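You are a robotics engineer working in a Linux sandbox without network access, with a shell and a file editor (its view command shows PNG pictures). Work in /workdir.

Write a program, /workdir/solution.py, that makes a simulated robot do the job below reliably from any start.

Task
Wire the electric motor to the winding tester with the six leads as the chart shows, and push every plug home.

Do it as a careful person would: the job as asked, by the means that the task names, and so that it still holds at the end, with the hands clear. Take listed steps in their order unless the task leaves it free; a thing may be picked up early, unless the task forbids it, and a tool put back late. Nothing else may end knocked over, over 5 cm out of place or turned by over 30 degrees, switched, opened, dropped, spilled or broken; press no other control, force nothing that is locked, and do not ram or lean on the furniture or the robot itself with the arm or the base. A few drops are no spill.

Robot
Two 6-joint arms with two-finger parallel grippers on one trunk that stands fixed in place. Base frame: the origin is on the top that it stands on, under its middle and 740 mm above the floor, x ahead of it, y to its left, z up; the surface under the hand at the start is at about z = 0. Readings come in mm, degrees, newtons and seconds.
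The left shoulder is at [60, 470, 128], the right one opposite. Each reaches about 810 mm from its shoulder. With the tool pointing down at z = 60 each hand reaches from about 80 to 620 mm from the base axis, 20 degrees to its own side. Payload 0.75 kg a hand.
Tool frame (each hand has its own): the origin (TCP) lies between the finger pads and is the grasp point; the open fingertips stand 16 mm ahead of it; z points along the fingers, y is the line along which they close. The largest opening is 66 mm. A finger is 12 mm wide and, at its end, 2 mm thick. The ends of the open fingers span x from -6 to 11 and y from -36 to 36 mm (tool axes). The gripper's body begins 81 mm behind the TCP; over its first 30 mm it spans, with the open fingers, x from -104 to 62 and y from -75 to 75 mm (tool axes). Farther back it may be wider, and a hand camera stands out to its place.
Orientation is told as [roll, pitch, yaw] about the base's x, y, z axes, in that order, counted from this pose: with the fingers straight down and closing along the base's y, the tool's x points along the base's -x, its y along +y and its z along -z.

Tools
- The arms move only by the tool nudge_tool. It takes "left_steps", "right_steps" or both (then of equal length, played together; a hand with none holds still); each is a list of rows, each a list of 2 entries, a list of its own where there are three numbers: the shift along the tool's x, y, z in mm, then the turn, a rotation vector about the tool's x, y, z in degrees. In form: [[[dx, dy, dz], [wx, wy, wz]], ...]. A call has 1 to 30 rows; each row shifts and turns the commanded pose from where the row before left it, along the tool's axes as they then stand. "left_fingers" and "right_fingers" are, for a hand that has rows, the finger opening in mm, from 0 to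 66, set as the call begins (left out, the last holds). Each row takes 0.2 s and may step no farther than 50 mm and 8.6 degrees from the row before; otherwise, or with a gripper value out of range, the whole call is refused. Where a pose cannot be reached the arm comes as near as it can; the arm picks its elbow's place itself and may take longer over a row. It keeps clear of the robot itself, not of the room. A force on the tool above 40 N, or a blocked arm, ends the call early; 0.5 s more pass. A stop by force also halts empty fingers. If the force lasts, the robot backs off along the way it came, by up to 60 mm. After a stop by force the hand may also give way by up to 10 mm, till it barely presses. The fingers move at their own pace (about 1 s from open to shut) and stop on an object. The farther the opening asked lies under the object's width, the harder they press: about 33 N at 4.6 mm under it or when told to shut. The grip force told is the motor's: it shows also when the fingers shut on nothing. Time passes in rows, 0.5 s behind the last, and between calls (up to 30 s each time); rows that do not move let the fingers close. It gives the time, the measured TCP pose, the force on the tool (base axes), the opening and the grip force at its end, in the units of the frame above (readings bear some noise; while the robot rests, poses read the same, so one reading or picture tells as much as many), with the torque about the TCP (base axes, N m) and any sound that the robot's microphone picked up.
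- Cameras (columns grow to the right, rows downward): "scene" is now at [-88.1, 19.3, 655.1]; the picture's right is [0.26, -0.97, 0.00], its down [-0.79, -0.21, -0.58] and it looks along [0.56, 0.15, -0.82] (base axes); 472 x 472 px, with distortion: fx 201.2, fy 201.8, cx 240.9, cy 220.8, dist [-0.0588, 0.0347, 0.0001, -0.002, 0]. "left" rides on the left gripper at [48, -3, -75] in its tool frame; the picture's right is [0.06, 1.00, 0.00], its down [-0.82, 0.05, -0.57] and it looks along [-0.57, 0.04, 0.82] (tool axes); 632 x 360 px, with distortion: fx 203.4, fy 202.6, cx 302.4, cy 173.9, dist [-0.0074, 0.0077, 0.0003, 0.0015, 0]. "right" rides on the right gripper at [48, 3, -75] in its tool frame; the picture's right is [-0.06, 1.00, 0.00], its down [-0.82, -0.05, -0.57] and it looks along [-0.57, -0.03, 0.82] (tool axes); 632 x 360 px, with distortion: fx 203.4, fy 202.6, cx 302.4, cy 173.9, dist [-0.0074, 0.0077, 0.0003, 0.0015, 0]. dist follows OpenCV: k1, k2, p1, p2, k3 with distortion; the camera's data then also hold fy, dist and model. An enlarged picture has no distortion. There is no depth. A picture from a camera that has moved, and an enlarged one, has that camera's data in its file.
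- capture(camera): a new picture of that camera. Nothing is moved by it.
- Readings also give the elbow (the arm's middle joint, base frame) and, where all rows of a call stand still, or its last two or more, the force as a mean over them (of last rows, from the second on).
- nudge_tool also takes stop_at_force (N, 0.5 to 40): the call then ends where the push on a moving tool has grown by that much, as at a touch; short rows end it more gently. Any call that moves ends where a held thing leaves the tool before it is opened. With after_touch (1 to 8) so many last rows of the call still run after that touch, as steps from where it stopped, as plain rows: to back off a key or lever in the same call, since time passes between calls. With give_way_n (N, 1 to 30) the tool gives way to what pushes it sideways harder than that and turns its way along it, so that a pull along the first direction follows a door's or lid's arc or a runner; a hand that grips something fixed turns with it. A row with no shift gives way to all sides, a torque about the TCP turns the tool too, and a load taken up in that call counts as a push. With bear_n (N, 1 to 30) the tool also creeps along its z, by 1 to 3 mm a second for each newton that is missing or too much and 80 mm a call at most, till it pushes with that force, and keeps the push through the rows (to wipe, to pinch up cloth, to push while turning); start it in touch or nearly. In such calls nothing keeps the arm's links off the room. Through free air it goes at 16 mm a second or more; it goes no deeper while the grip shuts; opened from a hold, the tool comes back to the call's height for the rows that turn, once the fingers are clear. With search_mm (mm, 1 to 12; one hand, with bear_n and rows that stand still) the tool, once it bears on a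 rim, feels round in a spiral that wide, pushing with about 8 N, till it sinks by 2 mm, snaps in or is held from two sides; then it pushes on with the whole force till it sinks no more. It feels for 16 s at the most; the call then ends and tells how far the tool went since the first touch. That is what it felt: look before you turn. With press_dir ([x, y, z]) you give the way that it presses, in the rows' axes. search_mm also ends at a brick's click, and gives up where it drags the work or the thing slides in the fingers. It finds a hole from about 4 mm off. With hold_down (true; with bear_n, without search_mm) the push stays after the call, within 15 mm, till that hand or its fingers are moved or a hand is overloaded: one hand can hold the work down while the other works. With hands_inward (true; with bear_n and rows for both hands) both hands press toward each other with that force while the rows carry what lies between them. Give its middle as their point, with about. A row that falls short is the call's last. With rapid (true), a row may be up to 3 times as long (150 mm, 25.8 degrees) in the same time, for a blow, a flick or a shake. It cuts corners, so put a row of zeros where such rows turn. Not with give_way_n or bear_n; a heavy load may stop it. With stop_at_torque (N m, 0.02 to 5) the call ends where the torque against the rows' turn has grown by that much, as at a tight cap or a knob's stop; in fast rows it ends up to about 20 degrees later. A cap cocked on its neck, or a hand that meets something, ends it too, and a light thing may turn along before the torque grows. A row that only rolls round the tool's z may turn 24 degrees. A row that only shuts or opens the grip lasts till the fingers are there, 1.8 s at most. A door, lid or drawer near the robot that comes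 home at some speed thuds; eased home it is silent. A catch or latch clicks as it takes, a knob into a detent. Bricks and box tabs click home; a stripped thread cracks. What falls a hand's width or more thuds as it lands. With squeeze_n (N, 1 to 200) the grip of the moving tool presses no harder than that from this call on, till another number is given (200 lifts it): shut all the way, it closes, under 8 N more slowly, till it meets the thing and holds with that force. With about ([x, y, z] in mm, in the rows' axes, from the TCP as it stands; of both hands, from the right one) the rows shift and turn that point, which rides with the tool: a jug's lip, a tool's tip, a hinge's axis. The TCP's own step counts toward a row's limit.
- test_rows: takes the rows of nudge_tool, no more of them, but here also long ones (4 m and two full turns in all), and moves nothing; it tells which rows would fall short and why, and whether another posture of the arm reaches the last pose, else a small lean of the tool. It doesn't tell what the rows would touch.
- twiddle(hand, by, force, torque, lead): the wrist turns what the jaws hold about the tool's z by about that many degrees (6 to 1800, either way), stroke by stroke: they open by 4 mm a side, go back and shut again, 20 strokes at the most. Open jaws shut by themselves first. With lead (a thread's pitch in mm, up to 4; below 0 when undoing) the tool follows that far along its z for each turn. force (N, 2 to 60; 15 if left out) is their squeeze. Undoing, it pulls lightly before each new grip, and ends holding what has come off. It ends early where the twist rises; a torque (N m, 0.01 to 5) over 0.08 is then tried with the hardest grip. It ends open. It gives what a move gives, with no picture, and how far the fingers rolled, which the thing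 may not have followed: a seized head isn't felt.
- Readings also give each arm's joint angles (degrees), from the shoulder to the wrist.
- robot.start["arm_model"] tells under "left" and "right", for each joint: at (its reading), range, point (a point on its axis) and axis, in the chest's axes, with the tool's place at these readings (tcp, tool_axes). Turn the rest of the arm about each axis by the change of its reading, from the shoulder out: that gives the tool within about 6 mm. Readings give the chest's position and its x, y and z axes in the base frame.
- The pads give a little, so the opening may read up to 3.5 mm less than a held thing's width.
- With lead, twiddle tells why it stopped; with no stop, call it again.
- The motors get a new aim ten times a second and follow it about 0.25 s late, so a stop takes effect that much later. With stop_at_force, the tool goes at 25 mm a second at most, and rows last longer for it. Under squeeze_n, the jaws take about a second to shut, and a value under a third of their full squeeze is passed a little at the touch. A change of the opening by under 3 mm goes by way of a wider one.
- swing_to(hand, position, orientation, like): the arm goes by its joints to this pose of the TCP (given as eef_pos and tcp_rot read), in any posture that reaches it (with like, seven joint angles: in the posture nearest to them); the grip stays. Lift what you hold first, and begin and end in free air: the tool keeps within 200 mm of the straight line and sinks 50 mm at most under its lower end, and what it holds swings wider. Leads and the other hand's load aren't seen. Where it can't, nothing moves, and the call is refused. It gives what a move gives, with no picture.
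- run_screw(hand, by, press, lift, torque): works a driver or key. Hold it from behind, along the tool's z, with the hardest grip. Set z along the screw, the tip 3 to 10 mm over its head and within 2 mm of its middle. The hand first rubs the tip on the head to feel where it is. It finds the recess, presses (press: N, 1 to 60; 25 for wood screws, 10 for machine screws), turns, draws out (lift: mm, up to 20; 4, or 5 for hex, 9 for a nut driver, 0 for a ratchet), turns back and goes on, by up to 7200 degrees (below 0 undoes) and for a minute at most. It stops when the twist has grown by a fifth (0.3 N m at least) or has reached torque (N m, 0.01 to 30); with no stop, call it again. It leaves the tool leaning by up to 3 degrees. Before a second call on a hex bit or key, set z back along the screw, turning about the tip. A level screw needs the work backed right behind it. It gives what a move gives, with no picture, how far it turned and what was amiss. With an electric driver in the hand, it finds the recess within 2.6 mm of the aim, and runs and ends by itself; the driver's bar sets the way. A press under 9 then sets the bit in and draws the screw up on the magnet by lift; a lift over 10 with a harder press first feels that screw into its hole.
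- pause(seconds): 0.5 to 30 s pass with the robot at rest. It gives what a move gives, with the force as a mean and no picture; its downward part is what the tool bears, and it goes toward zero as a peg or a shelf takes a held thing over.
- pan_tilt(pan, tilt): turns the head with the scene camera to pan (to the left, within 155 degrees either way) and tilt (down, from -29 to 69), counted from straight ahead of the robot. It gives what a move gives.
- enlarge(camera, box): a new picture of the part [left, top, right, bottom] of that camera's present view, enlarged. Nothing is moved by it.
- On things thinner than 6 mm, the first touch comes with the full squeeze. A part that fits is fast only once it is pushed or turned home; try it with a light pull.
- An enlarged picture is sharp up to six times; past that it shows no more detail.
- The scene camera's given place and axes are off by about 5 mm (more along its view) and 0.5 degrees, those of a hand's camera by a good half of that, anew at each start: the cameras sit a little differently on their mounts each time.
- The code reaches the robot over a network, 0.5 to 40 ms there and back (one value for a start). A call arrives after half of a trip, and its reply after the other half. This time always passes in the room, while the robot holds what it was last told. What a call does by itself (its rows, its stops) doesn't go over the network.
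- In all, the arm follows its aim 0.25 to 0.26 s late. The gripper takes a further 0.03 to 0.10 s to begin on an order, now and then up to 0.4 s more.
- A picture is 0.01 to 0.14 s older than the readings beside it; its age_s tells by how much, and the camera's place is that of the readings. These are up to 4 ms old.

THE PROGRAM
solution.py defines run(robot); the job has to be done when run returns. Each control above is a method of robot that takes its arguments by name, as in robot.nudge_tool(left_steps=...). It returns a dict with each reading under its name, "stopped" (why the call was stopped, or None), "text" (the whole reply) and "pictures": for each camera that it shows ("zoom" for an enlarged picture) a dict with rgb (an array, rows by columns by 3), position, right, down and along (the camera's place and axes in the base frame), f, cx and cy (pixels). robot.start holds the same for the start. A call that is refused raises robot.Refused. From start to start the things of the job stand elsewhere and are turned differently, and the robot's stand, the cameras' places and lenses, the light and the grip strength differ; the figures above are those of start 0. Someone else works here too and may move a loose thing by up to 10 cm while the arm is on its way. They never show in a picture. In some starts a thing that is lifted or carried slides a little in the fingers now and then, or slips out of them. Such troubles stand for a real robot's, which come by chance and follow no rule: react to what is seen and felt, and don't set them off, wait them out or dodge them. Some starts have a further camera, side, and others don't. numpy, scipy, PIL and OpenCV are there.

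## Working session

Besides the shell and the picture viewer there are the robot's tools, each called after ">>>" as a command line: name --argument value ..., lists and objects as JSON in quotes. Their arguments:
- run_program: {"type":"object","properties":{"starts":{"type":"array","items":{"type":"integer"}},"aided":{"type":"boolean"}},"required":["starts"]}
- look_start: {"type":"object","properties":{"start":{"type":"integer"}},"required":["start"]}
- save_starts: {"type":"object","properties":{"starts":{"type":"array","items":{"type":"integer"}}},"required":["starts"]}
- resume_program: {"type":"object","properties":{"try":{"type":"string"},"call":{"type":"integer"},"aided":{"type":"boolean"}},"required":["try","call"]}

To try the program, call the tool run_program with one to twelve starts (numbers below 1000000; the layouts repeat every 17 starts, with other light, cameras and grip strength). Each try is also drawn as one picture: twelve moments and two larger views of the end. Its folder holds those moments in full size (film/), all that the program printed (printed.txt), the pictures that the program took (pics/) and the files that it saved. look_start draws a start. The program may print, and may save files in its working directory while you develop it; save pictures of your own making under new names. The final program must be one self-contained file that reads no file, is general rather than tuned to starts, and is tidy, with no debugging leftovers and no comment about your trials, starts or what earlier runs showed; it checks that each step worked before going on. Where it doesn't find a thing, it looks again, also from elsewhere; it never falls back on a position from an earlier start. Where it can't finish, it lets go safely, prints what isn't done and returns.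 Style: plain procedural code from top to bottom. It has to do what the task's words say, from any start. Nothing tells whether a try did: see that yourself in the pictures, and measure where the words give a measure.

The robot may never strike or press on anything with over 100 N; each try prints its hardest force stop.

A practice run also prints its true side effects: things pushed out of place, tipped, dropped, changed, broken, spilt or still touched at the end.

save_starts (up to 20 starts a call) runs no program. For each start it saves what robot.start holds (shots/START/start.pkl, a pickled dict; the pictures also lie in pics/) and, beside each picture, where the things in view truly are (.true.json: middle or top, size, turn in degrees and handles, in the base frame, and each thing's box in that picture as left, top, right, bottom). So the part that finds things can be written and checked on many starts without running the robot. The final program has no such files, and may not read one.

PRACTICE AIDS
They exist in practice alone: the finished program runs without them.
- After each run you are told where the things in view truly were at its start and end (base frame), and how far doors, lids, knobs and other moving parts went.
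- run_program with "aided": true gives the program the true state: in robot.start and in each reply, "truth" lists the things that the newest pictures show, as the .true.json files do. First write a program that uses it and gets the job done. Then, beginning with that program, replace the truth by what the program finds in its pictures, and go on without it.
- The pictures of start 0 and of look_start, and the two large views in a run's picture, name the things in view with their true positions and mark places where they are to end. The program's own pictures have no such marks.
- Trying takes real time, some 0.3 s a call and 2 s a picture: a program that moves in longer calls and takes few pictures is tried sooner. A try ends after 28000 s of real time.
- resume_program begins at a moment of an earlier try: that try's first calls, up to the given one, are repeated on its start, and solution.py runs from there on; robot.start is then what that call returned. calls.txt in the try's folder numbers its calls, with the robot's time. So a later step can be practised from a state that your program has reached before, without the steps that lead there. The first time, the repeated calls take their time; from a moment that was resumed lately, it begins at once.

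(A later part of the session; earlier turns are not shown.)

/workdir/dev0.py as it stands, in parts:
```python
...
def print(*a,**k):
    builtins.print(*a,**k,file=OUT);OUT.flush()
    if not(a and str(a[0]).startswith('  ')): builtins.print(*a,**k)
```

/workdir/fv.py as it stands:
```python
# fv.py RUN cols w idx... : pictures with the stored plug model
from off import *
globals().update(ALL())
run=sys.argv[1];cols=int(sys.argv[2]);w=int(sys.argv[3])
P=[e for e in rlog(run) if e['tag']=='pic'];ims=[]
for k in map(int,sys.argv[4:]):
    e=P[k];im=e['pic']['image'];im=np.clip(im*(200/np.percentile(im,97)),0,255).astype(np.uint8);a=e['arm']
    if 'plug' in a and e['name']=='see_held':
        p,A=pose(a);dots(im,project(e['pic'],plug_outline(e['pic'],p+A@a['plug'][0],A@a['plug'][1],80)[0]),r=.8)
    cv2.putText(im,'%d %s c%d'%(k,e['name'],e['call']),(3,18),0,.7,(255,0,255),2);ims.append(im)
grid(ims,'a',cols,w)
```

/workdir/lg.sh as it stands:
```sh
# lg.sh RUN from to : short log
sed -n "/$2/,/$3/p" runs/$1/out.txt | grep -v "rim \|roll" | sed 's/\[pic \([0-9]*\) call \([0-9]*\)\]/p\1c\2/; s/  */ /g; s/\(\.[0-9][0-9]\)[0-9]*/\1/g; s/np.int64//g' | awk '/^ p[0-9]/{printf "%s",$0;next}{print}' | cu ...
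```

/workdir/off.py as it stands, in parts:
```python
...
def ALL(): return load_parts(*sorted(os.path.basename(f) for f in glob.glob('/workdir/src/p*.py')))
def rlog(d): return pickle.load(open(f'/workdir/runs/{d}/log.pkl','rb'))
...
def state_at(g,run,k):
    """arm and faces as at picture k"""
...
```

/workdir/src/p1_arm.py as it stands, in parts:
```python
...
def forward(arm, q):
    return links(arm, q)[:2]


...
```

```bash
cd /workdir && bash lg.sh 030_start6 "== tester brown 0" "== motor black 0"; echo; bash lg.sh 030_start4 "== tester brown 0" "== tester brown 1"
```

```text
 == tester brown 0
 p51c212 candidate 0.32 [ 132.5 -246.5 6. ] 90.0
 p52c213 on table 0.30 0.50 [ 132.29 -256.43 7.95] 91 -5
 on table 0.40 0.93 [ 131.33 -263. 6.07] -91 0
 grasp 33.0 (28, -8, 0)
 p53c215 on table 0.50 0.97 [ 132.38 -260.61 7.75] -92 -1
 closed 10.8 [-0.32 0.75 -0.3 ] [ 0.6 1.8 10.4]
 p54c220 held 0.93 [-24.47 0.81 26.21] [-51. 0.13 26.13] [-24.71 0. 26.06]
right hand: stopped in row 9 (right hand): the held thing left the tool; the commanded pose is now the measured one
 p55c223 face 0.94 of 0.60 [-0.36 -0.06 -0.41] [0.05 0.02 0. ]
 p56c228 face 0.94 of 0.78 [ 0.22 -0.09 0.41] [-0.02 -0.08 -0.01]
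 == tester brown 1
 p57c230 candidate 0.31 [ 163.5 -237.5 6. ] 102.0
 p58c231 on table 0.32 0.50 [ 165.75 -256.58 5.92] 100 -3
 on table 0.33 0.89 [ 167.49 -262.03 7.96] -81 -1
 grasp 33.0 (28, 0, 0)
 p59c233 on table 0.55 0.95 [ 167.46 -260.09 7.7 ] -81 -1
 closed 10.8 [0.34 0.28 0.32] [-0.3 2.4 7.3]
 p60c239 held 0.97 [-24.23 1.07 25.91] [-50.85 0.65 26.4 ] [-24.36 0. 25.55]
 p61c241 face 0.92 of 0.60 [ 0.18 -0.24 -0.12] [-0.04 0.01 -0.08]
 p62c244 held 0.96 [-24.2 0.84 25.92] [-50.88 0.22 26.36] [-24.23 1.07 25.91]
 socket 0.57 [-0.2 -0. -0. ]
 push 0.0 [-0.51 -0.64 -1.78] [0. 0.16 0.37] -2.96 
 push 1.0 [0.4 0.91 4.01] [-0. -0.07 -0.49] -4.94 
 push 1.8 [0.24 0.64 9.83] [-0.01 -0.02 -1.71] -6.34 
 push 4.2 [ 0.49 0.44 12.37] [-0.01 -0.2 -2.71] -12.54 
 push 10.7 [ 0.32 0.55 16.59] [-0.02 -0.54 -3.39] -10.89 snap
 p63c264 face 0.91 of 0.71 [0.24 0.24 0.04] [-0.02 -0.03 0.05]
 gap 0.49 [0.5 0.5 0.5]
brown True 264
 snap t_brown at call 264
 p64c267 face 1.00 of 0.94 [ 0.19 -0.07 -0.09] [ 0.02 -0.07 0.03]
 == motor yellow 0
 p65c269 candidate 0.37 [345.5 267.5 6. ] 72.0
 p66c270 on table 0.41 0.96 [346.17 269.8 5.77] 69 1
 on table 0.31 0.63 [343.89 264.13 7.84] -110 -7
 grasp 33.0 (28, -15, -10)
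 p67c272 on table 0.47 1.00 [345.39 268.44 7.13] 68 -2
 closed 11.3 [ 1.15 -0.43 0.6 ] [-2.7 3.1 1.6]
 p68c277 held 0.97 [-23.22 0.04 27.7 ] [-50.95 0.23 26.21] [-23.2 0. 26.84]
 p69c280 held 0.75 [-23.38 -0.02 27.66] [-51.11 0.08 25.9 ] [-23.22 0.04 27.7 ]
 held again 0.83 [-19.66 0.52 34.29] [-46.43 0.74 33.57]
 socket 0.61 [0.8 0. 0. ]
 p70c282 held 0.80 [-19.55 0.65 33.86] [-46.41 0.92 33.6 ] [-19.66 0.52 34.29]
 socket 0.27 [1.2 0. 0. ]
 push 0.0 [ 1.5 0.64 -2.16] [ 0.83 -0.05 -0. ] -1.20 
 push 3.4 [ 0.21 -0.25 -0.36] [ 1.18 0.29 -0. ] -9.71 
 push 7.0 [ 0.67 0.16 -0. ] [ 1.43 1.28 -0. ] -9.01 
 push 1.0 [0.5 0.63 7.73] [ 0.88 0.33 -0. ] -2.59 
 p71c298 held 0.77 [-20.01 0.72 32.04] [-47.53 0.89 32. ] [-19.55 0.65 33.86]
 held again 0.94 [-22.63 0.01 27.24] [-50.89 0.07 26.33]
 socket 0.16 [1. 0.2 0. ]
 p72c300 held 0.76 [-22.83 0.01 27.59] [-50.96 0.06 26.2 ] [-22.63 0.01 27.24]
 held again 0.92 [-19.15 0.5 34.39] [-46.15 0.65 33.95]
 socket 0.58 [1.4 0. 0. ]
 p73c302 held 0.85 [-18.59 0.56 33.47] [-45.88 0.75 34.32] [-19.15 0.5 34.39]
 socket 0.24 [ 0.6 -0.2 0. ]
 push 0.0 [ 0.39 -0.37 -4.34] [ 0.15 0.25 -0. ] -2.09 
 push 3.8 [-0.01 -0.63 -2.08] [-0.05 0.94 0. ] -5.68 
 push 7.0 [ 0.1 -1.25 -1.7 ] [-0.4 2.79 0. ] -10.41 
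 p74c315 held 0.76 [-18.59 0.75 32.97] [-46.19 1.16 33.88] [-18.59 0.56 33.47]
 held again 0.89 [-23.48 0.19 26.67] [-51.87 0.39 24.35]
 socket 0.21 [0.8 0.2 0. ]
 p75c317 held 0.85 [-23.39 0.18 26.72] [-51.86 0.43 24.37] [-23.48 0.19 26.67]
 socket 0.60 [ 1.4 -0.2 0. ]
 push 0.0 [-0.01 0.18 -1.55] [ 0.03 -0.09 -0. ] -0.79 
 push 3.7 [-0.28 -0.72 0.17] [-0.33 0.4 0. ] -7.17 
 push 1.4 [-0.45 0.08 6.02] [-1.1 0.53 0. ] -4.00 
 push 4.3 [-0.37 -0.15 10.14] [-1.66 0.33 0.01] -8.39 
 push 11.2 [-0.22 0.07 11.65] [-2.35 0.12 0.01] -12.69 
 push 15.5 [-0.08 0.25 16.41] [-2.59 -0.03 0.01] -16.19 snap
 p76c338 face 0.98 of 0.85 [-0.35 0.05 -0.32] [-0.02 0.09 -0.05]
 gap 0.51 [-0.5 -0.5 1. ]
yellow True 338
 snap m_yellow at call 338
 == motor grey 0
 p77c340 candidate 0.32 [276.5 294.5 6. ] 72.0
 p78c341 on table 0.20 0.35 [270.76 272.4 5.93] 82 0
 on table 0.23 0.32 [267.9 272.82 6.15] -108 2
 candidate 0.25 [273.5 322.5 6. ] 102.0
 p79c342 on table 0.15 0.38 [272.35 307.11 5.98] 95 0
 on table 0.14 0.20 [277.04 309.18 8.05] -81 -9
 candidate 0.24 [268.5 264.5 6. ] 258.0
 p80c343 on table 0.29 0.26 [263.29 257.92 5.93] -100 2
 on table 0.26 0.41 [277.02 278. 8.03] 86 -6
 p81c345 candidate 0.30 [109.5 517.5 6. ] 318.0
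 p82c346 on table 0.11 0.23 [ 95.91 523.13 5.85] -34 -3
 on table 0.11 0.25 [106.99 524.81 8.11] 136 -11
 candidate 0.28 [425.5 593.5 6. ] 354.0
 p83c347 on table 0.17 0.11 [418.83 596.39 6.03] -7 0
 on table 0.17 0.19 [443.51 590.06 8.07] 171 -9
 candidate 0.22 [121.5 491.5 6. ] 294.0
 p84c348 on table 0.06 0.22 [118.21 490.18 7.79] -73 -12
 on table 0.07 0.19 [111.97 501.27 8.13] 122 -9
 p85c350 candidate 0.48 [126.5 189.5 6. ] 66.0
 p86c351 on table 0.26 0.72 [120.39 176.44 8.83] 74 -7
 on table 0.22 0.28 [123.86 174.75 5.92] -110 2
 candidate 0.34 [113.5 163.5 6. ] 240.0
 p87c352 on table 0.22 0.33 [122.56 170.86 6.12] -111 0
 on table 0.26 0.62 [119.03 177.07 6.02] 70 2
 candidate 0.29 [92.5 65.5 6. ] 102.0
 p88c353 on table 0.15 0.20 [96.74 71.17 6.16] 96 2
 on table 0.14 0.16 [96.73 54.85 5.86] -77 0
 p89c355 candidate 0.27 [274.5 325.5 6. ] 102.0
 p90c356 on table 0.20 0.40 [273.54 306.83 8.4 ] 101 -11
 on table 0.18 0.29 [279.93 305. 8.07] -85 -8
 candidate 0.26 [276.5 296.5 6. ] 72.0
 p91c357 on table 0.20 0.44 [272.46 304.82 5.86] 78 4
 on table 0.27 0.40 [272.17 301.06 8.15] -99 -11
 p92c359 candidate 0.36 [ 42.5 452.5 6. ] 252.0
 p93c360 on table 0.09 0.10 [ 46.59 467.81 6.01] -101 0
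 on table 0.07 0.18 [ 43.74 468.2 5.99] 80 1
 candidate 0.33 [116.5 441.5 6. ] 48.0
 p94c361 on table 0.09 0.21 [116.37 446.57 8.15] 55 -8
 on table 0.11 0.15 [110.07 436.11 7.93] -133 -9
 candidate 0.32 [ 87.5 560.5 6. ] 120.0
 p95c362 on table 0.12 0.26 [ 98.33 542.57 8.03] 125 -10
 on table 0.10 0.20 [ 79.41 564.52 5.97] -63 -1
 p96c364 candidate 0.44 [21.5 38.5 6. ] 138.0
 p97c365 on table 0.14 0.25 [22.4 40.26 8.21] 147 -9
 on table 0.10 0.18 [20.85 40.75 6.03] -37 1
 candidate 0.41 [42.5 15.5 6. ] 306.0
 p98c366 on table 0.05 0.14 [38.2 23.78 5.91] -52 4
 on table 0.10 0.19 [34.57 30.18 8.06] 131 -12
 candidate 0.40 [172.5 -24.5 6. ] 180.0
 p99c367 on table 0.19 0.34 [191.78 -28.8 5.91] 176 0
 on table 0.19 0.33 [194.8 -26.59 6. ] -4 -3
 grasp 33.0 (28, 0, 0)
 p100c369 on table 0.26 0.47 [119.71 173.92 12.2 ] 73 -17
 == motor grey 1
 p101c371 candidate 0.34 [276.5 293.5 6. ] 72.0
 p102c372 on table 0.19 0.36 [271.95 269.98 8.28] 79 -9
 on table 0.22 0.33 [269.06 272.9 8.14] -107 -11
 candidate 0.27 [274.5 321.5 6. ] 96.0
 p103c373 on table 0.15 0.41 [271.96 306.2 8.21] 93 -9
 on table 0.15 0.21 [277.5 304.44 8.19] -84 -9
 candidate 0.25 [268.5 263.5 6. ] 258.0
 p104c374 on table 0.29 0.31 [264.13 254.86 6.01] -98 0
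 on table 0.30 0.96 [275.97 269.78 5.86] 85 0
 p105c376 candidate 0.28 [433.5 594.5 6. ] 354.0
 p106c377 on table 0.18 0.10 [412.29 596.46 5.98] -5 -1
 on table 0.17 0.18 [456.01 590.35 8.12] 170 -11
 candidate 0.28 [108.5 519.5 6. ] 318.0
 p107c378 on table 0.10 0.17 [ 96.59 523.06 6.13] -34 0
 on table 0.13 0.27 [107.94 524.41 8.04] 136 -9
 candidate 0.23 [119.5 599.5 6. ] 180.0
 p108c379 on table 0.25 0.26 [101.26 601.61 8.12] 175 -7
 on table 0.22 0.20 [117.34 601.96 5.99] -3 2
 p109c381 candidate 0.48 [126.5 189.5 6. ] 72.0
 p110c382 on table 0.24 0.74 [120.45 176.44 9.15] 74 -7
 on table 0.26 0.36 [125.66 170.14 7.81] -112 -14
 grasp 33.0 (28, 0, 0)
 p111c384 on table 0.28 0.89 [119.63 173.91 9.76] 71 -2
 closed 10.8 [ 1.49 -0.04 1.44] [ 1. -3. 14.4]
 p112c390 held 0.94 [-23.21 -0.37 27.67] [-51.11 -0.39 25.9 ] [-23.42 0. 26.29]
 p113c393 held 0.77 [-23.03 -0.33 27.1 ] [-51.24 -0.29 25.64] [-23.21 -0.37 27.67]
 held again 0.83 [-23.03 -0.33 27.1 ] [-51.24 -0.29 25.64]
 socket 0.58 [1.4 0.4 0. ]
 push 0.0 [ 0.31 0.64 -1.78] [ 0.25 -0.25 -0. ] -1.90 
 push 5.3 [-0.27 -0.6 -1.04] [-0.49 0.41 0. ] -7.09 
 push 3.2 [-0.26 0.45 4.15] [-0.9 0.15 0. ] -4.31 
 push 4.4 [-0.21 0.27 9.17] [-0.93 -0.46 0. ] -5.28 
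 push 12.4 [-0.11 -0.74 9.83] [-1.27 0.34 0.01] -12.68 
 push 17.8 [-0.01 0.26 15.85] [-1.27 0.46 0.01] -18.20 snap
 p114c416 face 1.00 of 0.75 [0.13 0.15 0.07] [ 0.05 -0.01 -0.02]
 gap 0.50 [-1. -0.5 1.5]
grey True 416
 snap m_grey at call 416
 == motor red 0
 p115c418 candidate 0.48 [135.5 322.5 6. ] 72.0
 p116c419 on table 0.46 0.97 [135.59 323.83 7.34] 74 -4
 on table 0.33 0.61 [133.04 318.37 5.66] -107 -1
 grasp 33.0 (28, 8, 0)
 p117c421 on table 0.46 0.99 [135.8 322.14 7.64] 72 -1
 closed 10.8 [ 1.32 -0.4 0.55] [ 2.6 -4.2 9.5]
 p118c427 held 0.91 [-23.23 0.01 26.52] [-50.91 0.1 26.29] [-23.45 0. 26.65]
 p119c433 face 0.99 of 0.75 [-0.19 -0.09 0.12] [-0.04 -0.01 0.05]
 == motor red 1
 p120c435 candidate 0.46 [136.5 325.5 6. ] 72.0
 p121c436 on table 0.45 0.98 [136.69 326.42 7.39] 72 -4
 on table 0.37 0.58 [133.96 321.02 5.72] -110 0
 grasp 33.0 (28, 8, 0)
 p122c438 on table 0.48 0.98 [136.92 325.1 7.75] 71 -1
 closed 10.8 [ 0.41 -0.03 0.59] [ 0.2 -2.1 9.6]
 p123c445 held 0.92 [-22.54 0.01 26.91] [-50.74 0.12 26.62] [-23.38 0. 26.52]
 p124c451 face 1.00 of 0.74 [-0. -0.12 0.15] [-0.01 -0.02 0.02]
 == motor red 2
 p125c453 candidate 0.46 [136.5 328.5 6. ] 72.0
 p126c454 on table 0.39 0.99 [136.77 330.12 5.99] 70 0
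 on table 0.32 0.63 [135.39 324.21 7.83] -112 -4
 grasp 33.0 (28, 8, 0)
 p127c456 on table 0.57 0.98 [137.34 327.83 7.65] 70 -1
 closed 10.8 [ 1.24 -0.4 0.24] [ 2.2 0.2 11.6]
 p128c461 held 0.93 [-23.31 0.01 26.62] [-50.9 0.16 26.32] [-23.59 0. 26.35]
 p129c467 face 1.00 of 0.75 [0.29 0.22 0.02] [ 0.01 -0.07 0.01]
 == motor red 3
 p130c469 candidate 0.44 [136.5 330.5 6. ] 72.0
 p131c470 on table 0.41 0.98 [137.33 331.92 7.32] 71 -4
 on table 0.34 0.62 [135.35 326.3 7.61] -113 -7
 grasp 33.0 (28, 8, 0)
 p132c472 on table 0.47 0.98 [137.36 329.97 7.45] 70 -1
 closed 10.8 [ 0.29 -0.36 0.75] [ 0.6 -2.1 10.5]
 p133c478 held 0.89 [-23.18 0.05 27.13] [-50.68 0.22 26.73] [-23.6 0. 26.8]
 p134c484 face 1.00 of 0.75 [-0.14 -0.36 -0.14] [-0.02 0.05 -0.03]
red False 484
 snap m_red at call 484
 == motor black 0

 == tester brown 0
 p38c138 candidate 0.24 [ 281.5 -293.5 6. ] 270.0
 p39c139 on table 0.35 0.81 [ 281.12 -289.49 6.7 ] -89 1
 on table 0.25 0.40 [ 281.02 -283.48 6.08] 89 0
 grasp 33.0 (28, 0, 0)
 p40c141 on table 0.34 0.80 [ 280.78 -289.19 6.55] -90 -1
right hand: stopped in row 1 (right hand): the force on the tool passed its limit at 41 N (the readings are from after the stop); the comman
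 == tester brown 1
```

```bash
cd /workdir && python fv.py 030_start1 4 400 12 18 24 30 36 42 48 62 70 82 100 116
```

```text
(no output)
```

View /workdir/v/a.png

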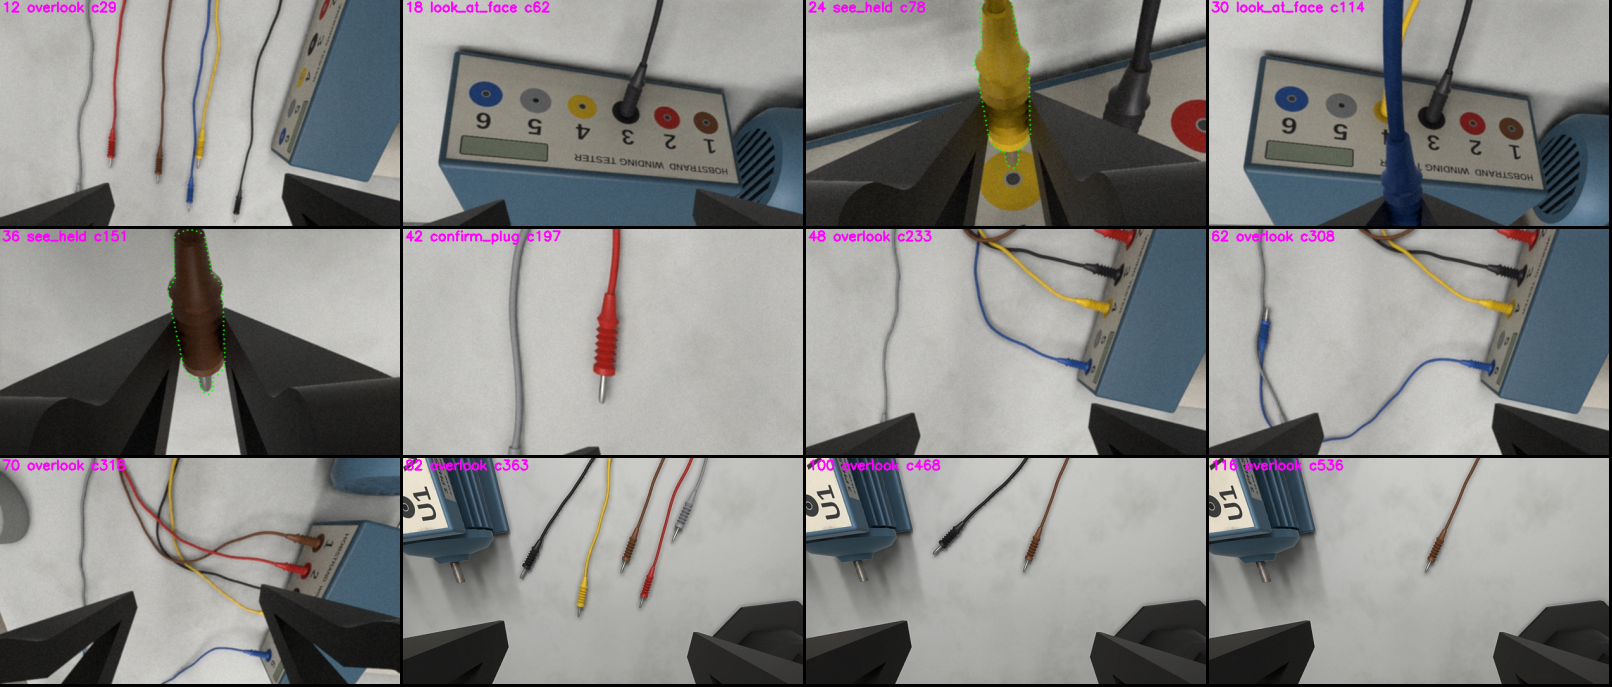

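```bash
cd /workdir && python fv.py 030_start1 3 520 47 56 59 60 61 66; python - <<'E'
from off import *
g=ALL();globals().update(g);np.set_printoptions(precision=0,suppress=True,linewidth=200)
arm,e=state_at(g,'030_start1',56)
for e in rlog('030_start1'):
    if e['tag']=='send' and (249<=e['call']<=254 or 299<=e['call']<=308):
        print(e['call'],[forward(arm,a+arm['offset'])[0].round() for a in e['aims']][::max(1,len(e['aims'])//5)],forward(arm,e['read']+arm['offset'])[0],e['force'],e['width'])
E
```

```text
250 [array([ 137., -328.,   67.]), array([ 338., -105.,  204.])] [ 335. -111.  196.] [-2. -3. -0.] 10.7
252 [array([ 335., -110.,  206.]), array([ 391., -143.,   58.])] [ 392. -145.   58.] [ 0. -0.  1.] 10.7
253 [array([ 403., -142.,   61.])] [ 399. -144.   56.] [-3. -4.  0.] 10.7
299 [array([ 406., -142.,   74.])] [ 405. -146.   56.] [ 4.  4. -2.] 10.6
300 [array([ 403., -141.,   74.])] [ 402. -144.   57.] [ 3.  4. -1.] 10.6
301 [array([ 404., -141.,   68.]), array([ 125., -327.,   49.])] [ 126. -327.   44.] [ 2.  4. -2.] 10.6
302 [array([ 126., -326.,   36.]), array([ 126., -327.,   28.]), array([ 126., -328.,   21.])] [ 125. -329.   23.] [1. 0. 3.] 10.6
303 [] [ 125. -329.   22.] [-0.  0.  3.] 19.6
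304 [array([ 126., -323.,   42.]), array([ 126., -324.,   57.]), array([ 126., -324.,   72.])] [ 124. -332.   67.] [ 1.  0. -3.] 19.6
305 [array([ 124., -329.,   70.]), array([ 340., -106.,  204.])] [ 336. -108.  198.] [-2. -4. -2.] 65.9
307 [array([ 336., -108.,  208.]), array([ 325., -180.,  369.])] [ 325. -177.  365.] [-4. -3. -6.] 65.9
```

View /workdir/v/a.png

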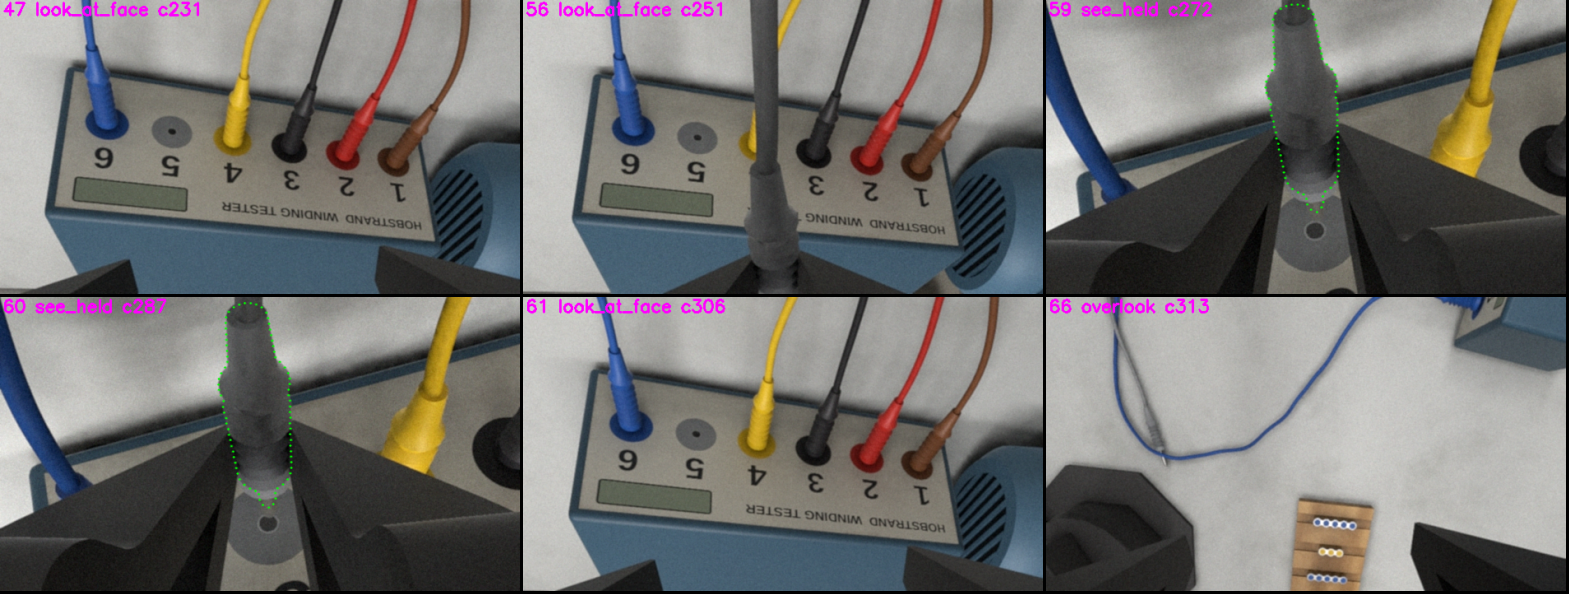

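```bash
cd /workdir && python fv.py 030_start6 3 520 68 69 70 71 72 75 77 86 100 && cp v/a.png v/b.png && python fv.py 030_start4 3 520 12 14 15 16 17 38 39 40 41
```

```text
(no output)
```

View /workdir/v/b.png

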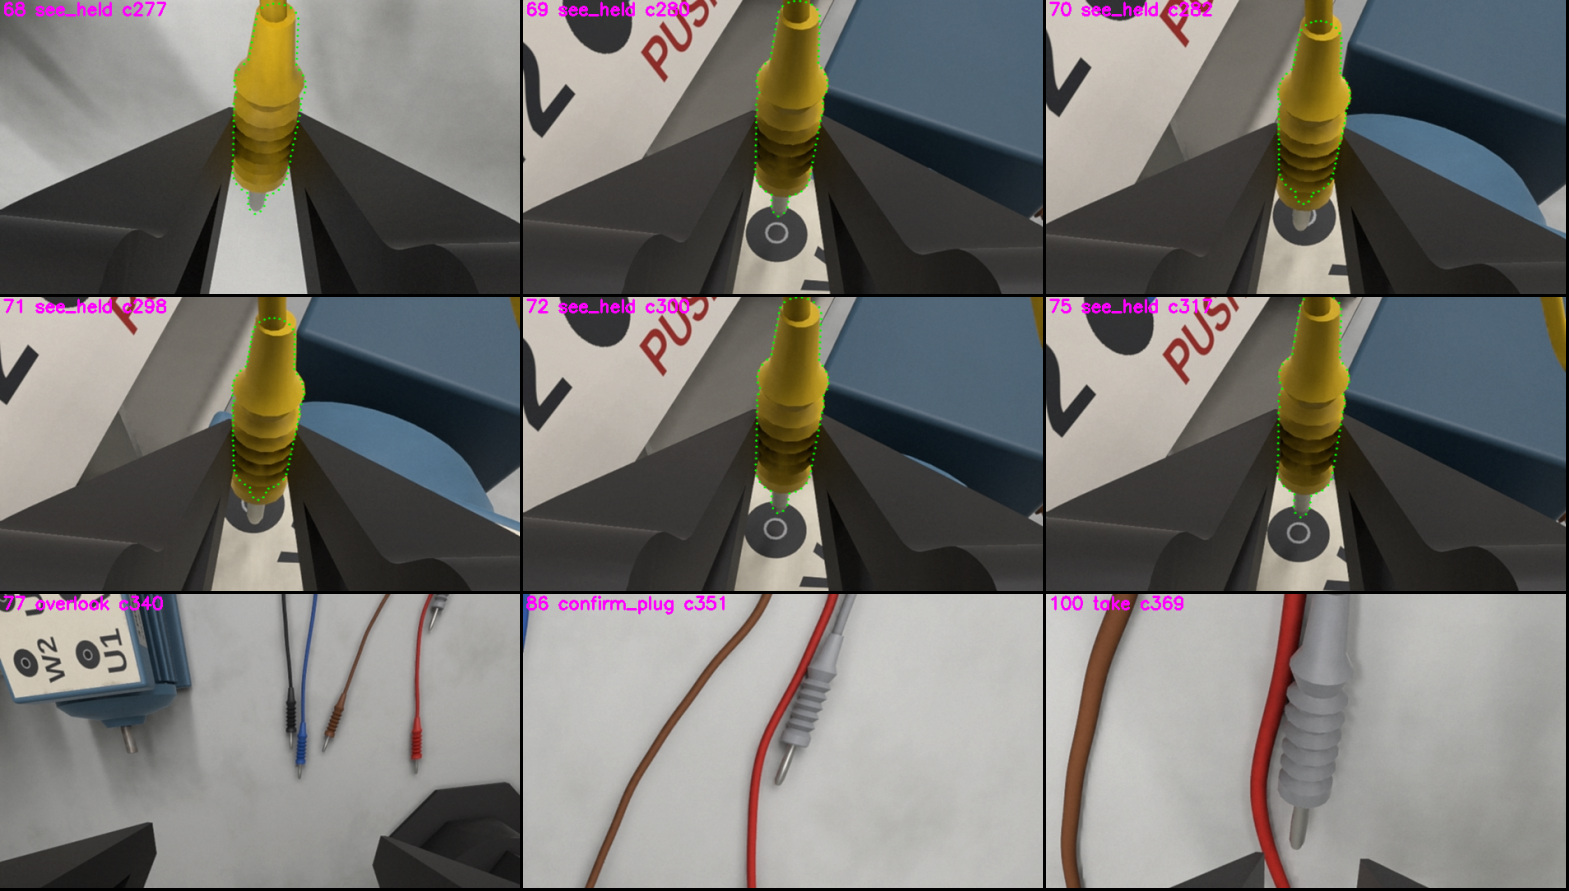

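View /workdir/v/a.png

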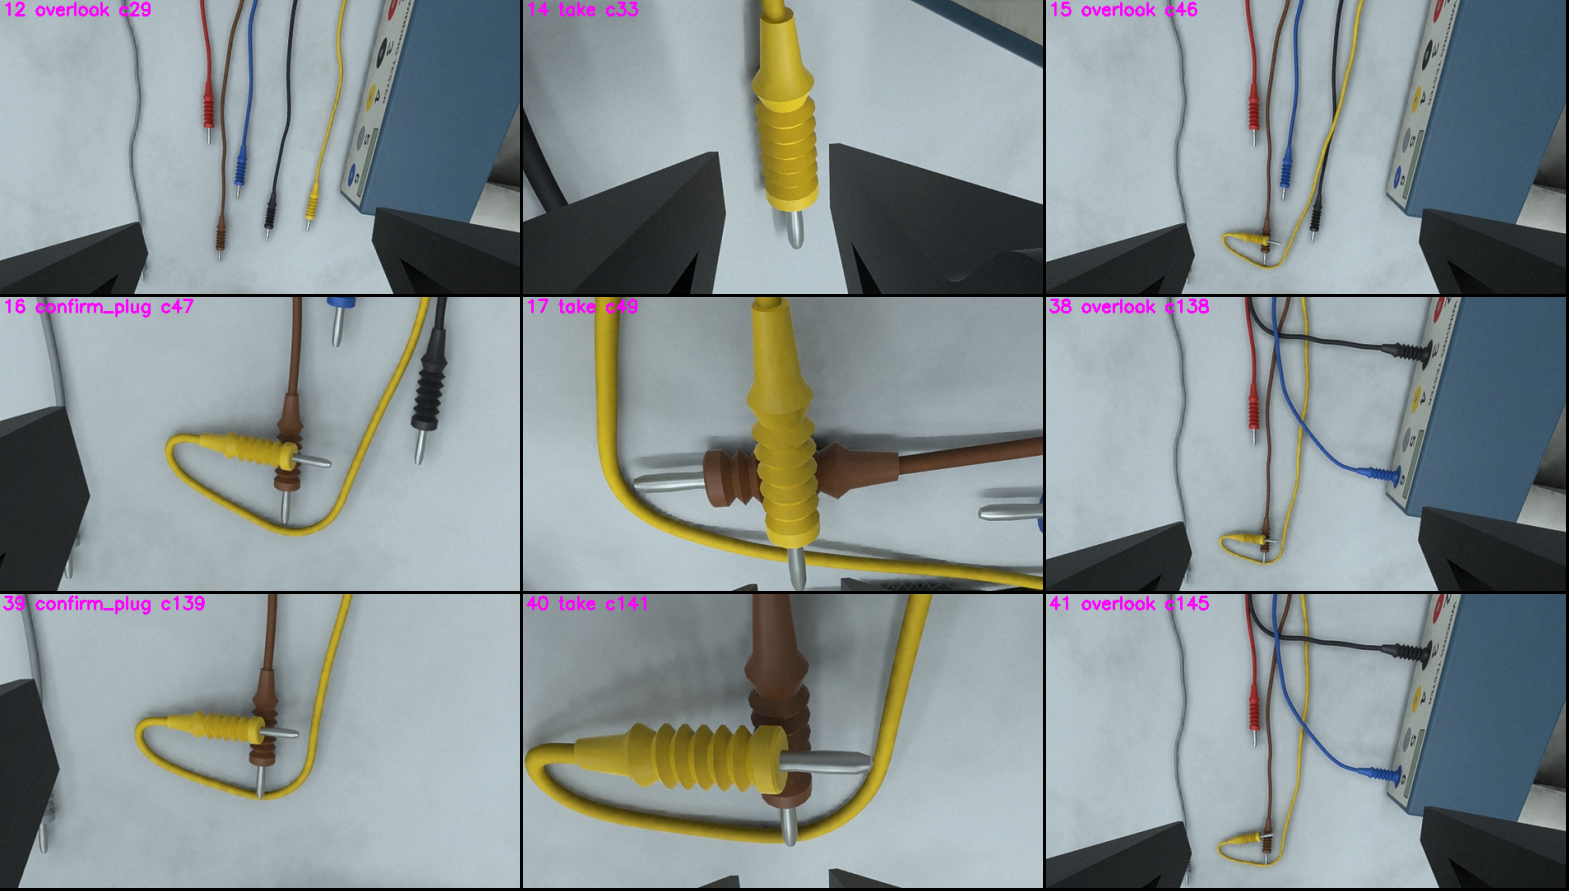

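```bash
cd /workdir && cat > tr.py <<'E'
# tr.py RUN c0 c1 : moves between calls
from off import *
g=ALL();globals().update(g);np.set_printoptions(precision=0,suppress=True,linewidth=200)
run,c0,c1=sys.argv[1],int(sys.argv[2]),int(sys.argv[3]);LG=rlog(run)
arms={e['hand']:e['arm'] for e in LG if e['tag']=='pic'}
for e in LG:
    if c0<=e['call']<=c1:
        if e['tag']=='pic': print(e['call'],'pic',e['name']);continue
        arm=arms[e['hand']];p,A=forward(arm,e['read']+arm['offset'])
        print(e['call'],e['hand'][0],*[forward(arm,a+arm['offset'])[0].round() for a in e['aims']][::max(1,len(e['aims'])//3)],'->',p,'z',(A[:,2]*10).round(),'-x',(-A[:,0]*10).round(),'F',e['force'],e['width'],e['reply'].get('heard',''))
E
python tr.py 030_start4 33 45; ls runs/030_start4/pics | head -60 | tr '\n' ' '
```

```text
33 pic take
34 r [ 368. -208.   40.] [ 377. -208.   28.] -> [ 374. -211.   27.] z [ 6. -3. -8.] -x [ -2. -10.   2.] F [-1. -2.  2.] 16.0 
35 r [ 379. -204.   31.] -> [ 378. -206.   28.] z [ 6. -3. -8.] -x [ -2. -10.   2.] F [-3. -4.  1.] 16.0 
36 r [ 378. -206.   41.] -> [ 377. -208.   27.] z [ 6. -3. -8.] -x [ -2. -10.   2.] F [ 2.  4. -2.] 16.0 
37 r [ 383. -204.   27.] [ 386. -204.   24.] [ 389. -204.   20.] -> [ 383. -207.   21.] z [ 6. -3. -8.] -x [ -2. -10.   2.] F [-6. -4.  5.] 16.0 
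38 r -> [ 386. -207.   18.] z [ 6. -3. -8.] -x [ -2. -10.   2.] F [-3. -3.  4.] 5.1 
39 r [ 377. -205.   43.] [ 367. -205.   54.] [ 357. -206.   64.] -> [ 357. -209.   48.] z [ 6. -3. -8.] -x [ -2. -10.   2.] F [ 1.  3. -3.] 5.1 
41 r [ 359. -206.   56.] [ 311. -267.  172.] [ 311. -267.  108.] [ 311. -267.   44.] -> [ 311. -266.   46.] z [  0.  -3. -10.] -x [ -0. -10.   3.] F [0. 0. 2.] 5.1 
42 r [ 312. -266.   39.] [ 312. -266.   33.] [ 312. -267.   26.] [ 311. -267.   19.] -> [ 310. -267.   20.] z [  0.  -3. -10.] -x [  0. -10.   3.] F [-0.  2.  4.] 4.8 
43 r -> [ 310. -267.   20.] z [  0.  -3. -10.] -x [  0. -10.   3.] F [-0. -2.  1.] 19.8 
44 r [ 315. -262.   48.] [ 314. -263.   63.] [ 314. -263.   78.] -> [ 309. -268.   64.] z [ -0.  -3. -10.] -x [  0. -10.   3.] F [ 0. -0. -4.] 19.8 
45 r [ 311. -266.   71.] [ 325. -180.  369.] -> [ 325. -180.  367.] z [ -0.   1. -10.] -x [  2. -10.  -1.] F [-5. -5. -6.] 65.6 
000_left.json 000_left.png 000_right.json 000_right.png 000_scene.json 000_scene.png 004_zoom.json 004_zoom.png 006_zoom.json 006_zoom.png 009_zoom.json 009_zoom.png 011_zoom.json 011_zoom.png 014_zoom.json 014_zoom.png 018_zoom.json 018_zoom.png 020_zoom.json 020_zoom.png 023_zoom.json 023_zoom.png 025_zoom.json 025_zoom.png 028_zoom.json 028_zoom.png 032_zoom.json 032_zoom.png 034_zoom.json 034_zoom.png 036_zoom.json 036_zoom.png 037_zoom.json 037_zoom.png 042_zoom.json 042_zoom.png 060_zoom.json 060_zoom.png 061_zoom.json 061_zoom.png 063_zoom.json 063_zoom.png 066_zoom.json 066_zoom.png 067_zoom.json 067_zoom.png 069_zoom.json 069_zoom.png 072_zoom.json 072_zoom.png 073_zoom.json 073_zoom.png 075_zoom.json 075_zoom.png 078_zoom.json 078_zoom.png 079_zoom.json 079_zoom.png 081_zoom.json 081_zoom.png 
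```

```bash
cd /workdir && cat e19.py; echo ------; cat e17.py; for r in 024_start9 025_start2 025_start10 025_start13; do echo == $r; cut -c1-150 runs/$r/printed.txt | tail -32; done; grep -h "tipped\|drawn" runs/029_*/out.txt
```

```text
def tail_of(plug): return plug[0]-(57+GRIP)*plug[1]*[1,1,0],-plug[1]*[1,1,0]
def take_tail(arm,plug):
    grasp=plan_grasp(arm,tail_of(plug));print('   grasp',grasp)
    if grasp is None: return False
    place,axes,inward=grasp_pose(tail_of(plug),*grasp,-2,3.5)
    if not travel(arm,inverse(arm,place-45*inward,axes),15): return False
    middle=(plug[0]-31*plug[1])*[1,1,0]+6*UP
    share,p2=plug_on_table(picture(arm,middle,55),middle,heading(plug[1])+np.array([0,-4,4]),(0,-6,6,12,18),8,8)
    if share>0.6: plug=p2
    place,axes,inward=grasp_pose(tail_of(plug),*grasp,-2,3.5)
    settle(arm,place-14*inward,axes,TIP,inward,0.8);slide(arm,place,axes,5,free=False)
    send(arm,[],0,rest=4);print('   closed',arm['width'])
    return slide(arm,place-20*inward,axes,15,rest=1) and arm['width']>2
def experiment(robot):
    L,R=make_arms(robot)
    survey(L,R);snap('survey',(L,R))
    p0,y0=MOTOR['place'].copy(),face_yaw(MOTOR)
    print('lean %.2f'%motor_lean(),MOTOR['place'],y0)
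    SEARCH['right'].insert(0,(330,-130))
    pr=find_plug(R,'yellow')
    if pr is None or not take_tail(R,pr): return print('no pick right')
    plug=find_plug(L,'yellow')
    if plug is None or not take_tail(L,plug): return print('no pick')
    snap('held',(L,R),plug=plug,pr=pr)
    M=about_z(y0)@MOTOR['axes'];foot=(p0+M@[-45,-65,0])*[1,1,0];u=M[:,0];corner=foot+90*u
    def at(c,phi,z=22):
        A=tool_axes(phi-180,22);return c+z*UP-A@[5,0,9],A
    D=lambda phi:about_z(phi)[:,0]
    lr=np.linalg.norm((pr[0]-57*pr[1]-corner)[:2]);PR=248+y0;PL=208+y0
    HR=corner+(lr-5)*D(PR);slide(R,*at(HR,PR),rest=2,free=False)
    tail=plug[0]-57*plug[1];ln=np.linalg.norm((tail-foot)[:2]);h0=heading(tail-foot);print('len',round(ln),round(lr),L['width'],R['width'])
    for phi in np.linspace(h0+15,PL,6):
        HL=foot+(ln-10-50*np.sin(np.radians(phi-90)/1.6)*0.7)*D(phi)
        slide(L,*at(HL,phi),rest=2,free=False);print('   arc',L['force'],L['width'])
    H={'left':HL,'right':HR};PH={'left':PL,'right':PR};GO={'left':PL+18,'right':PR};out=[]
    pull=lambda a:float(-a['force']@D(PH[a['name']]))
    for k in range(40):
        total=sum(np.linalg.norm(h-corner) for h in H.values())
        if total>514+50: break
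        for a in sorted((L,R),key=lambda a:pull(a)+(0 if a is L else 3)):
            n=a['name'];h=H[n]+10*D(GO[n])
            if reachable(a,*at(h,PH[n]),6,3): break
        else: print('unreach');break
        H[n]=h
        if not slide(a,*at(h,PH[n]),rest=2,free=False): break
        for b in(L,R): take_readings(b,LAST['reply'])
        out.append('%s%d:%d/%d'%(n[0],total,pull(L),pull(R)))
        if min(L['width'],R['width'])<2 or max(pull(L),pull(R))>30: break
    print('pull',*out,L['width'],R['width'])
    for a,c,phi in((L,foot+[-70,ln,0],90),(R,corner+[-100,-lr,0],270)):
        p,A=pose(a);slide(a,p+60*UP,A)
        p,A=at(c,phi,90);travel(a,inverse(a,p,A));slide(a,p-80*UP,A)
        send(a,[],20,rest=3);slide(a,p,A)
    park(R)
    look_at_face(L,MOTOR);print('lean %.2f'%motor_lean(),MOTOR['place']-p0,round(face_yaw(MOTOR)-y0,1))
    overlook(L,320,200)
------
def tail_of(plug): return plug[0]-(57+GRIP)*plug[1]*[1,1,0],-plug[1]*[1,1,0]
def take_tail(arm,plug):
    grasp=plan_grasp(arm,tail_of(plug));print('   grasp',grasp)
    if grasp is None: return False
    place,axes,inward=grasp_pose(tail_of(plug),*grasp,-1.5)
    if not travel(arm,inverse(arm,place-45*inward,axes),17): return False
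    middle=(plug[0]-31*plug[1])*[1,1,0]+6*UP
    share,p2=plug_on_table(picture(arm,middle,55),middle,heading(plug[1])+np.array([0,-4,4]),(0,-6,6,12,18),8,8)
    if share>0.6: plug=p2
    place,axes,inward=grasp_pose(tail_of(plug),*grasp,-1.5)
    settle(arm,place-14*inward,axes,TIP,inward,0.8);slide(arm,place,axes,5,free=False)
    send(arm,[],0,rest=4);print('   closed',arm['width'])
    return slide(arm,place-20*inward,axes,15,rest=1)
def experiment(robot):
    L,R=make_arms(robot)
    survey(L,R);snap('survey',(L,R))
    p0,y0=MOTOR['place'].copy(),face_yaw(MOTOR)
    print('lean %.2f'%motor_lean(),MOTOR['place'],y0)
    plug=find_plug(L,'yellow')
    if plug is None or not take_tail(L,plug): return print('no pick')
    snap('held',(L,R),plug=plug)
    M=about_z(y0)@MOTOR['axes'];foot=(p0+M@[-45,-65,0])*[1,1,0];u=M[:,0]
    tail=plug[0]-57*plug[1];ln=np.linalg.norm((tail-foot)[:2]);out=[];h0=heading(tail-foot);print('len',round(ln),round(h0),L['width'])
    PHI=225+y0
    def at(c,r,phi,z=22):
        A=tool_axes(phi-180,22);return c+r*about_z(phi)[:,0]+z*UP-A@[5,0,9],A
    path=[at(foot,ln-25,phi) for phi in np.linspace(h0+15,PHI,6)]
    for i,(p,A) in enumerate(path):
        if not reachable(L,p,A,6,3): print('unreach',i,hand_room(p,A,6),inverse(L,p,A))
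        slide(L,p,A,free=False);print('   arc',L['force'],L['width'])
    watch(L,foot+45*u,130)
    for k,s in enumerate(range(-10,170,12)):
        p,A=at(foot+np.clip(s,0,90)*u,ln+s,PHI)
        if not reachable(L,p,A,6,3): print('unreach s',s);break
        if not slide(L,p,A,rest=2,free=False): print('stopped',s);break
        out.append(round(float(-L['force']@about_z(PHI)[:,0])));print('   pull',s,L['force'],L['width'],pose(L)[0]-p)
        if k%3==2: watch(L,foot+45*u,130)
        if L['width']<2 or out[-1]>28: break
    print('pull',out,L['width'])
    p,A=pose(L);slide(L,p+60*UP,A)
    p,A=at(foot+[-70,0,0],ln,90,90);travel(L,inverse(L,p,A));slide(L,p-80*UP,A)
    send(L,[],20,rest=3);slide(L,p,A)
    look_at_face(L,MOTOR);print('lean %.2f'%motor_lean(),MOTOR['place']-p0,round(face_yaw(MOTOR)-y0,1))
    overlook(L,290,250)
== 024_start9
snap survey at call 23
lean 1.76 [491.62 189.25 147.25] 1.6740769806364284
snap held at call 46
len 150 268 5.6 5.3
pull r365:0/5 l375:0/6 l379:0/4 l383:0/4 l389:1/3 l395:1/3 l401:1/3 l408:2/3 l415:2/4 l423:2/4 l431:2/3 l439:4/3 l447:4/3 l456:5/3 l464:5/3 l473:5/3 l
lean 0.25 [-7.26 -2.76 -1.7 ] 1.1
== 025_start2
snap survey at call 23
lean 2.51 [479.68 266.52 147.93] 1.330939259783861
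snap held at call 44
len 114 298 5.9 5.6
pull l377:0/0 l377:1/0 l379:3/0 r382:3/7 l392:6/6 l396:8/6 l401:10/5 r407:7/9 l417:10/6 r423:5/13 l433:9/8 l440:11/5 r447:9/14 l457:14/14 l464:15/9 r4
lean 0.23 [-58.21  -8.47  -2.  ] -0.4
== 025_start10
snap survey at call 23
lean 1.82 [515.77 173.02 147.05] -3.3534829614537074
snap held at call 46
len 180 239 5.5 5.9
pull r357:1/6 l367:5/6 l373:5/6 l379:6/6 l385:6/5 l392:7/6 l399:6/6 l407:6/5 l415:6/6 l423:6/6 l431:7/5 l439:7/6 l448:7/5 l456:7/5 l465:8/4 r474:7/16 
lean 0.14 [-6.3  -1.62 -1.78] 1.0
== 025_start13
snap survey at call 23
lean 1.81 [518.2  219.04 146.78] -0.09116406239148489
snap held at call 54
len 178 240 5.8 5.5
pull l357:1/-2 l362:1/-2 l368:3/-1 l375:3/-1 l382:4/-1 l389:4/-1 l396:4/-1 l404:5/-1 l412:5/-2 l420:5/-2 l429:5/0 l437:4/-1 l446:5/-1 l454:5/0 l463:4/
lean 0.22 [-4.17  0.43 -1.71] 0.0
   tipped [-7.77 -2.98 -5.99] [-20.8   9.6   0.9] 
   drawn 250 [ 316.17 -284.4    60.16] [-0.8  1.  -3.9] 5.9
   tipped [-5.17  0.61 -5.11] [-17.    8.1   0.6] 
   drawn 242 [192.37 -48.05  97.92] [ 7.7 11.9 -2.1] 2.5
   tipped [-9.33 -0.21 -6.79] [-15.9   7.9  -1.3] 
   drawn 242 [ 190.24 -172.78   96.97] [0.9 0.  3.3] 4.6
```

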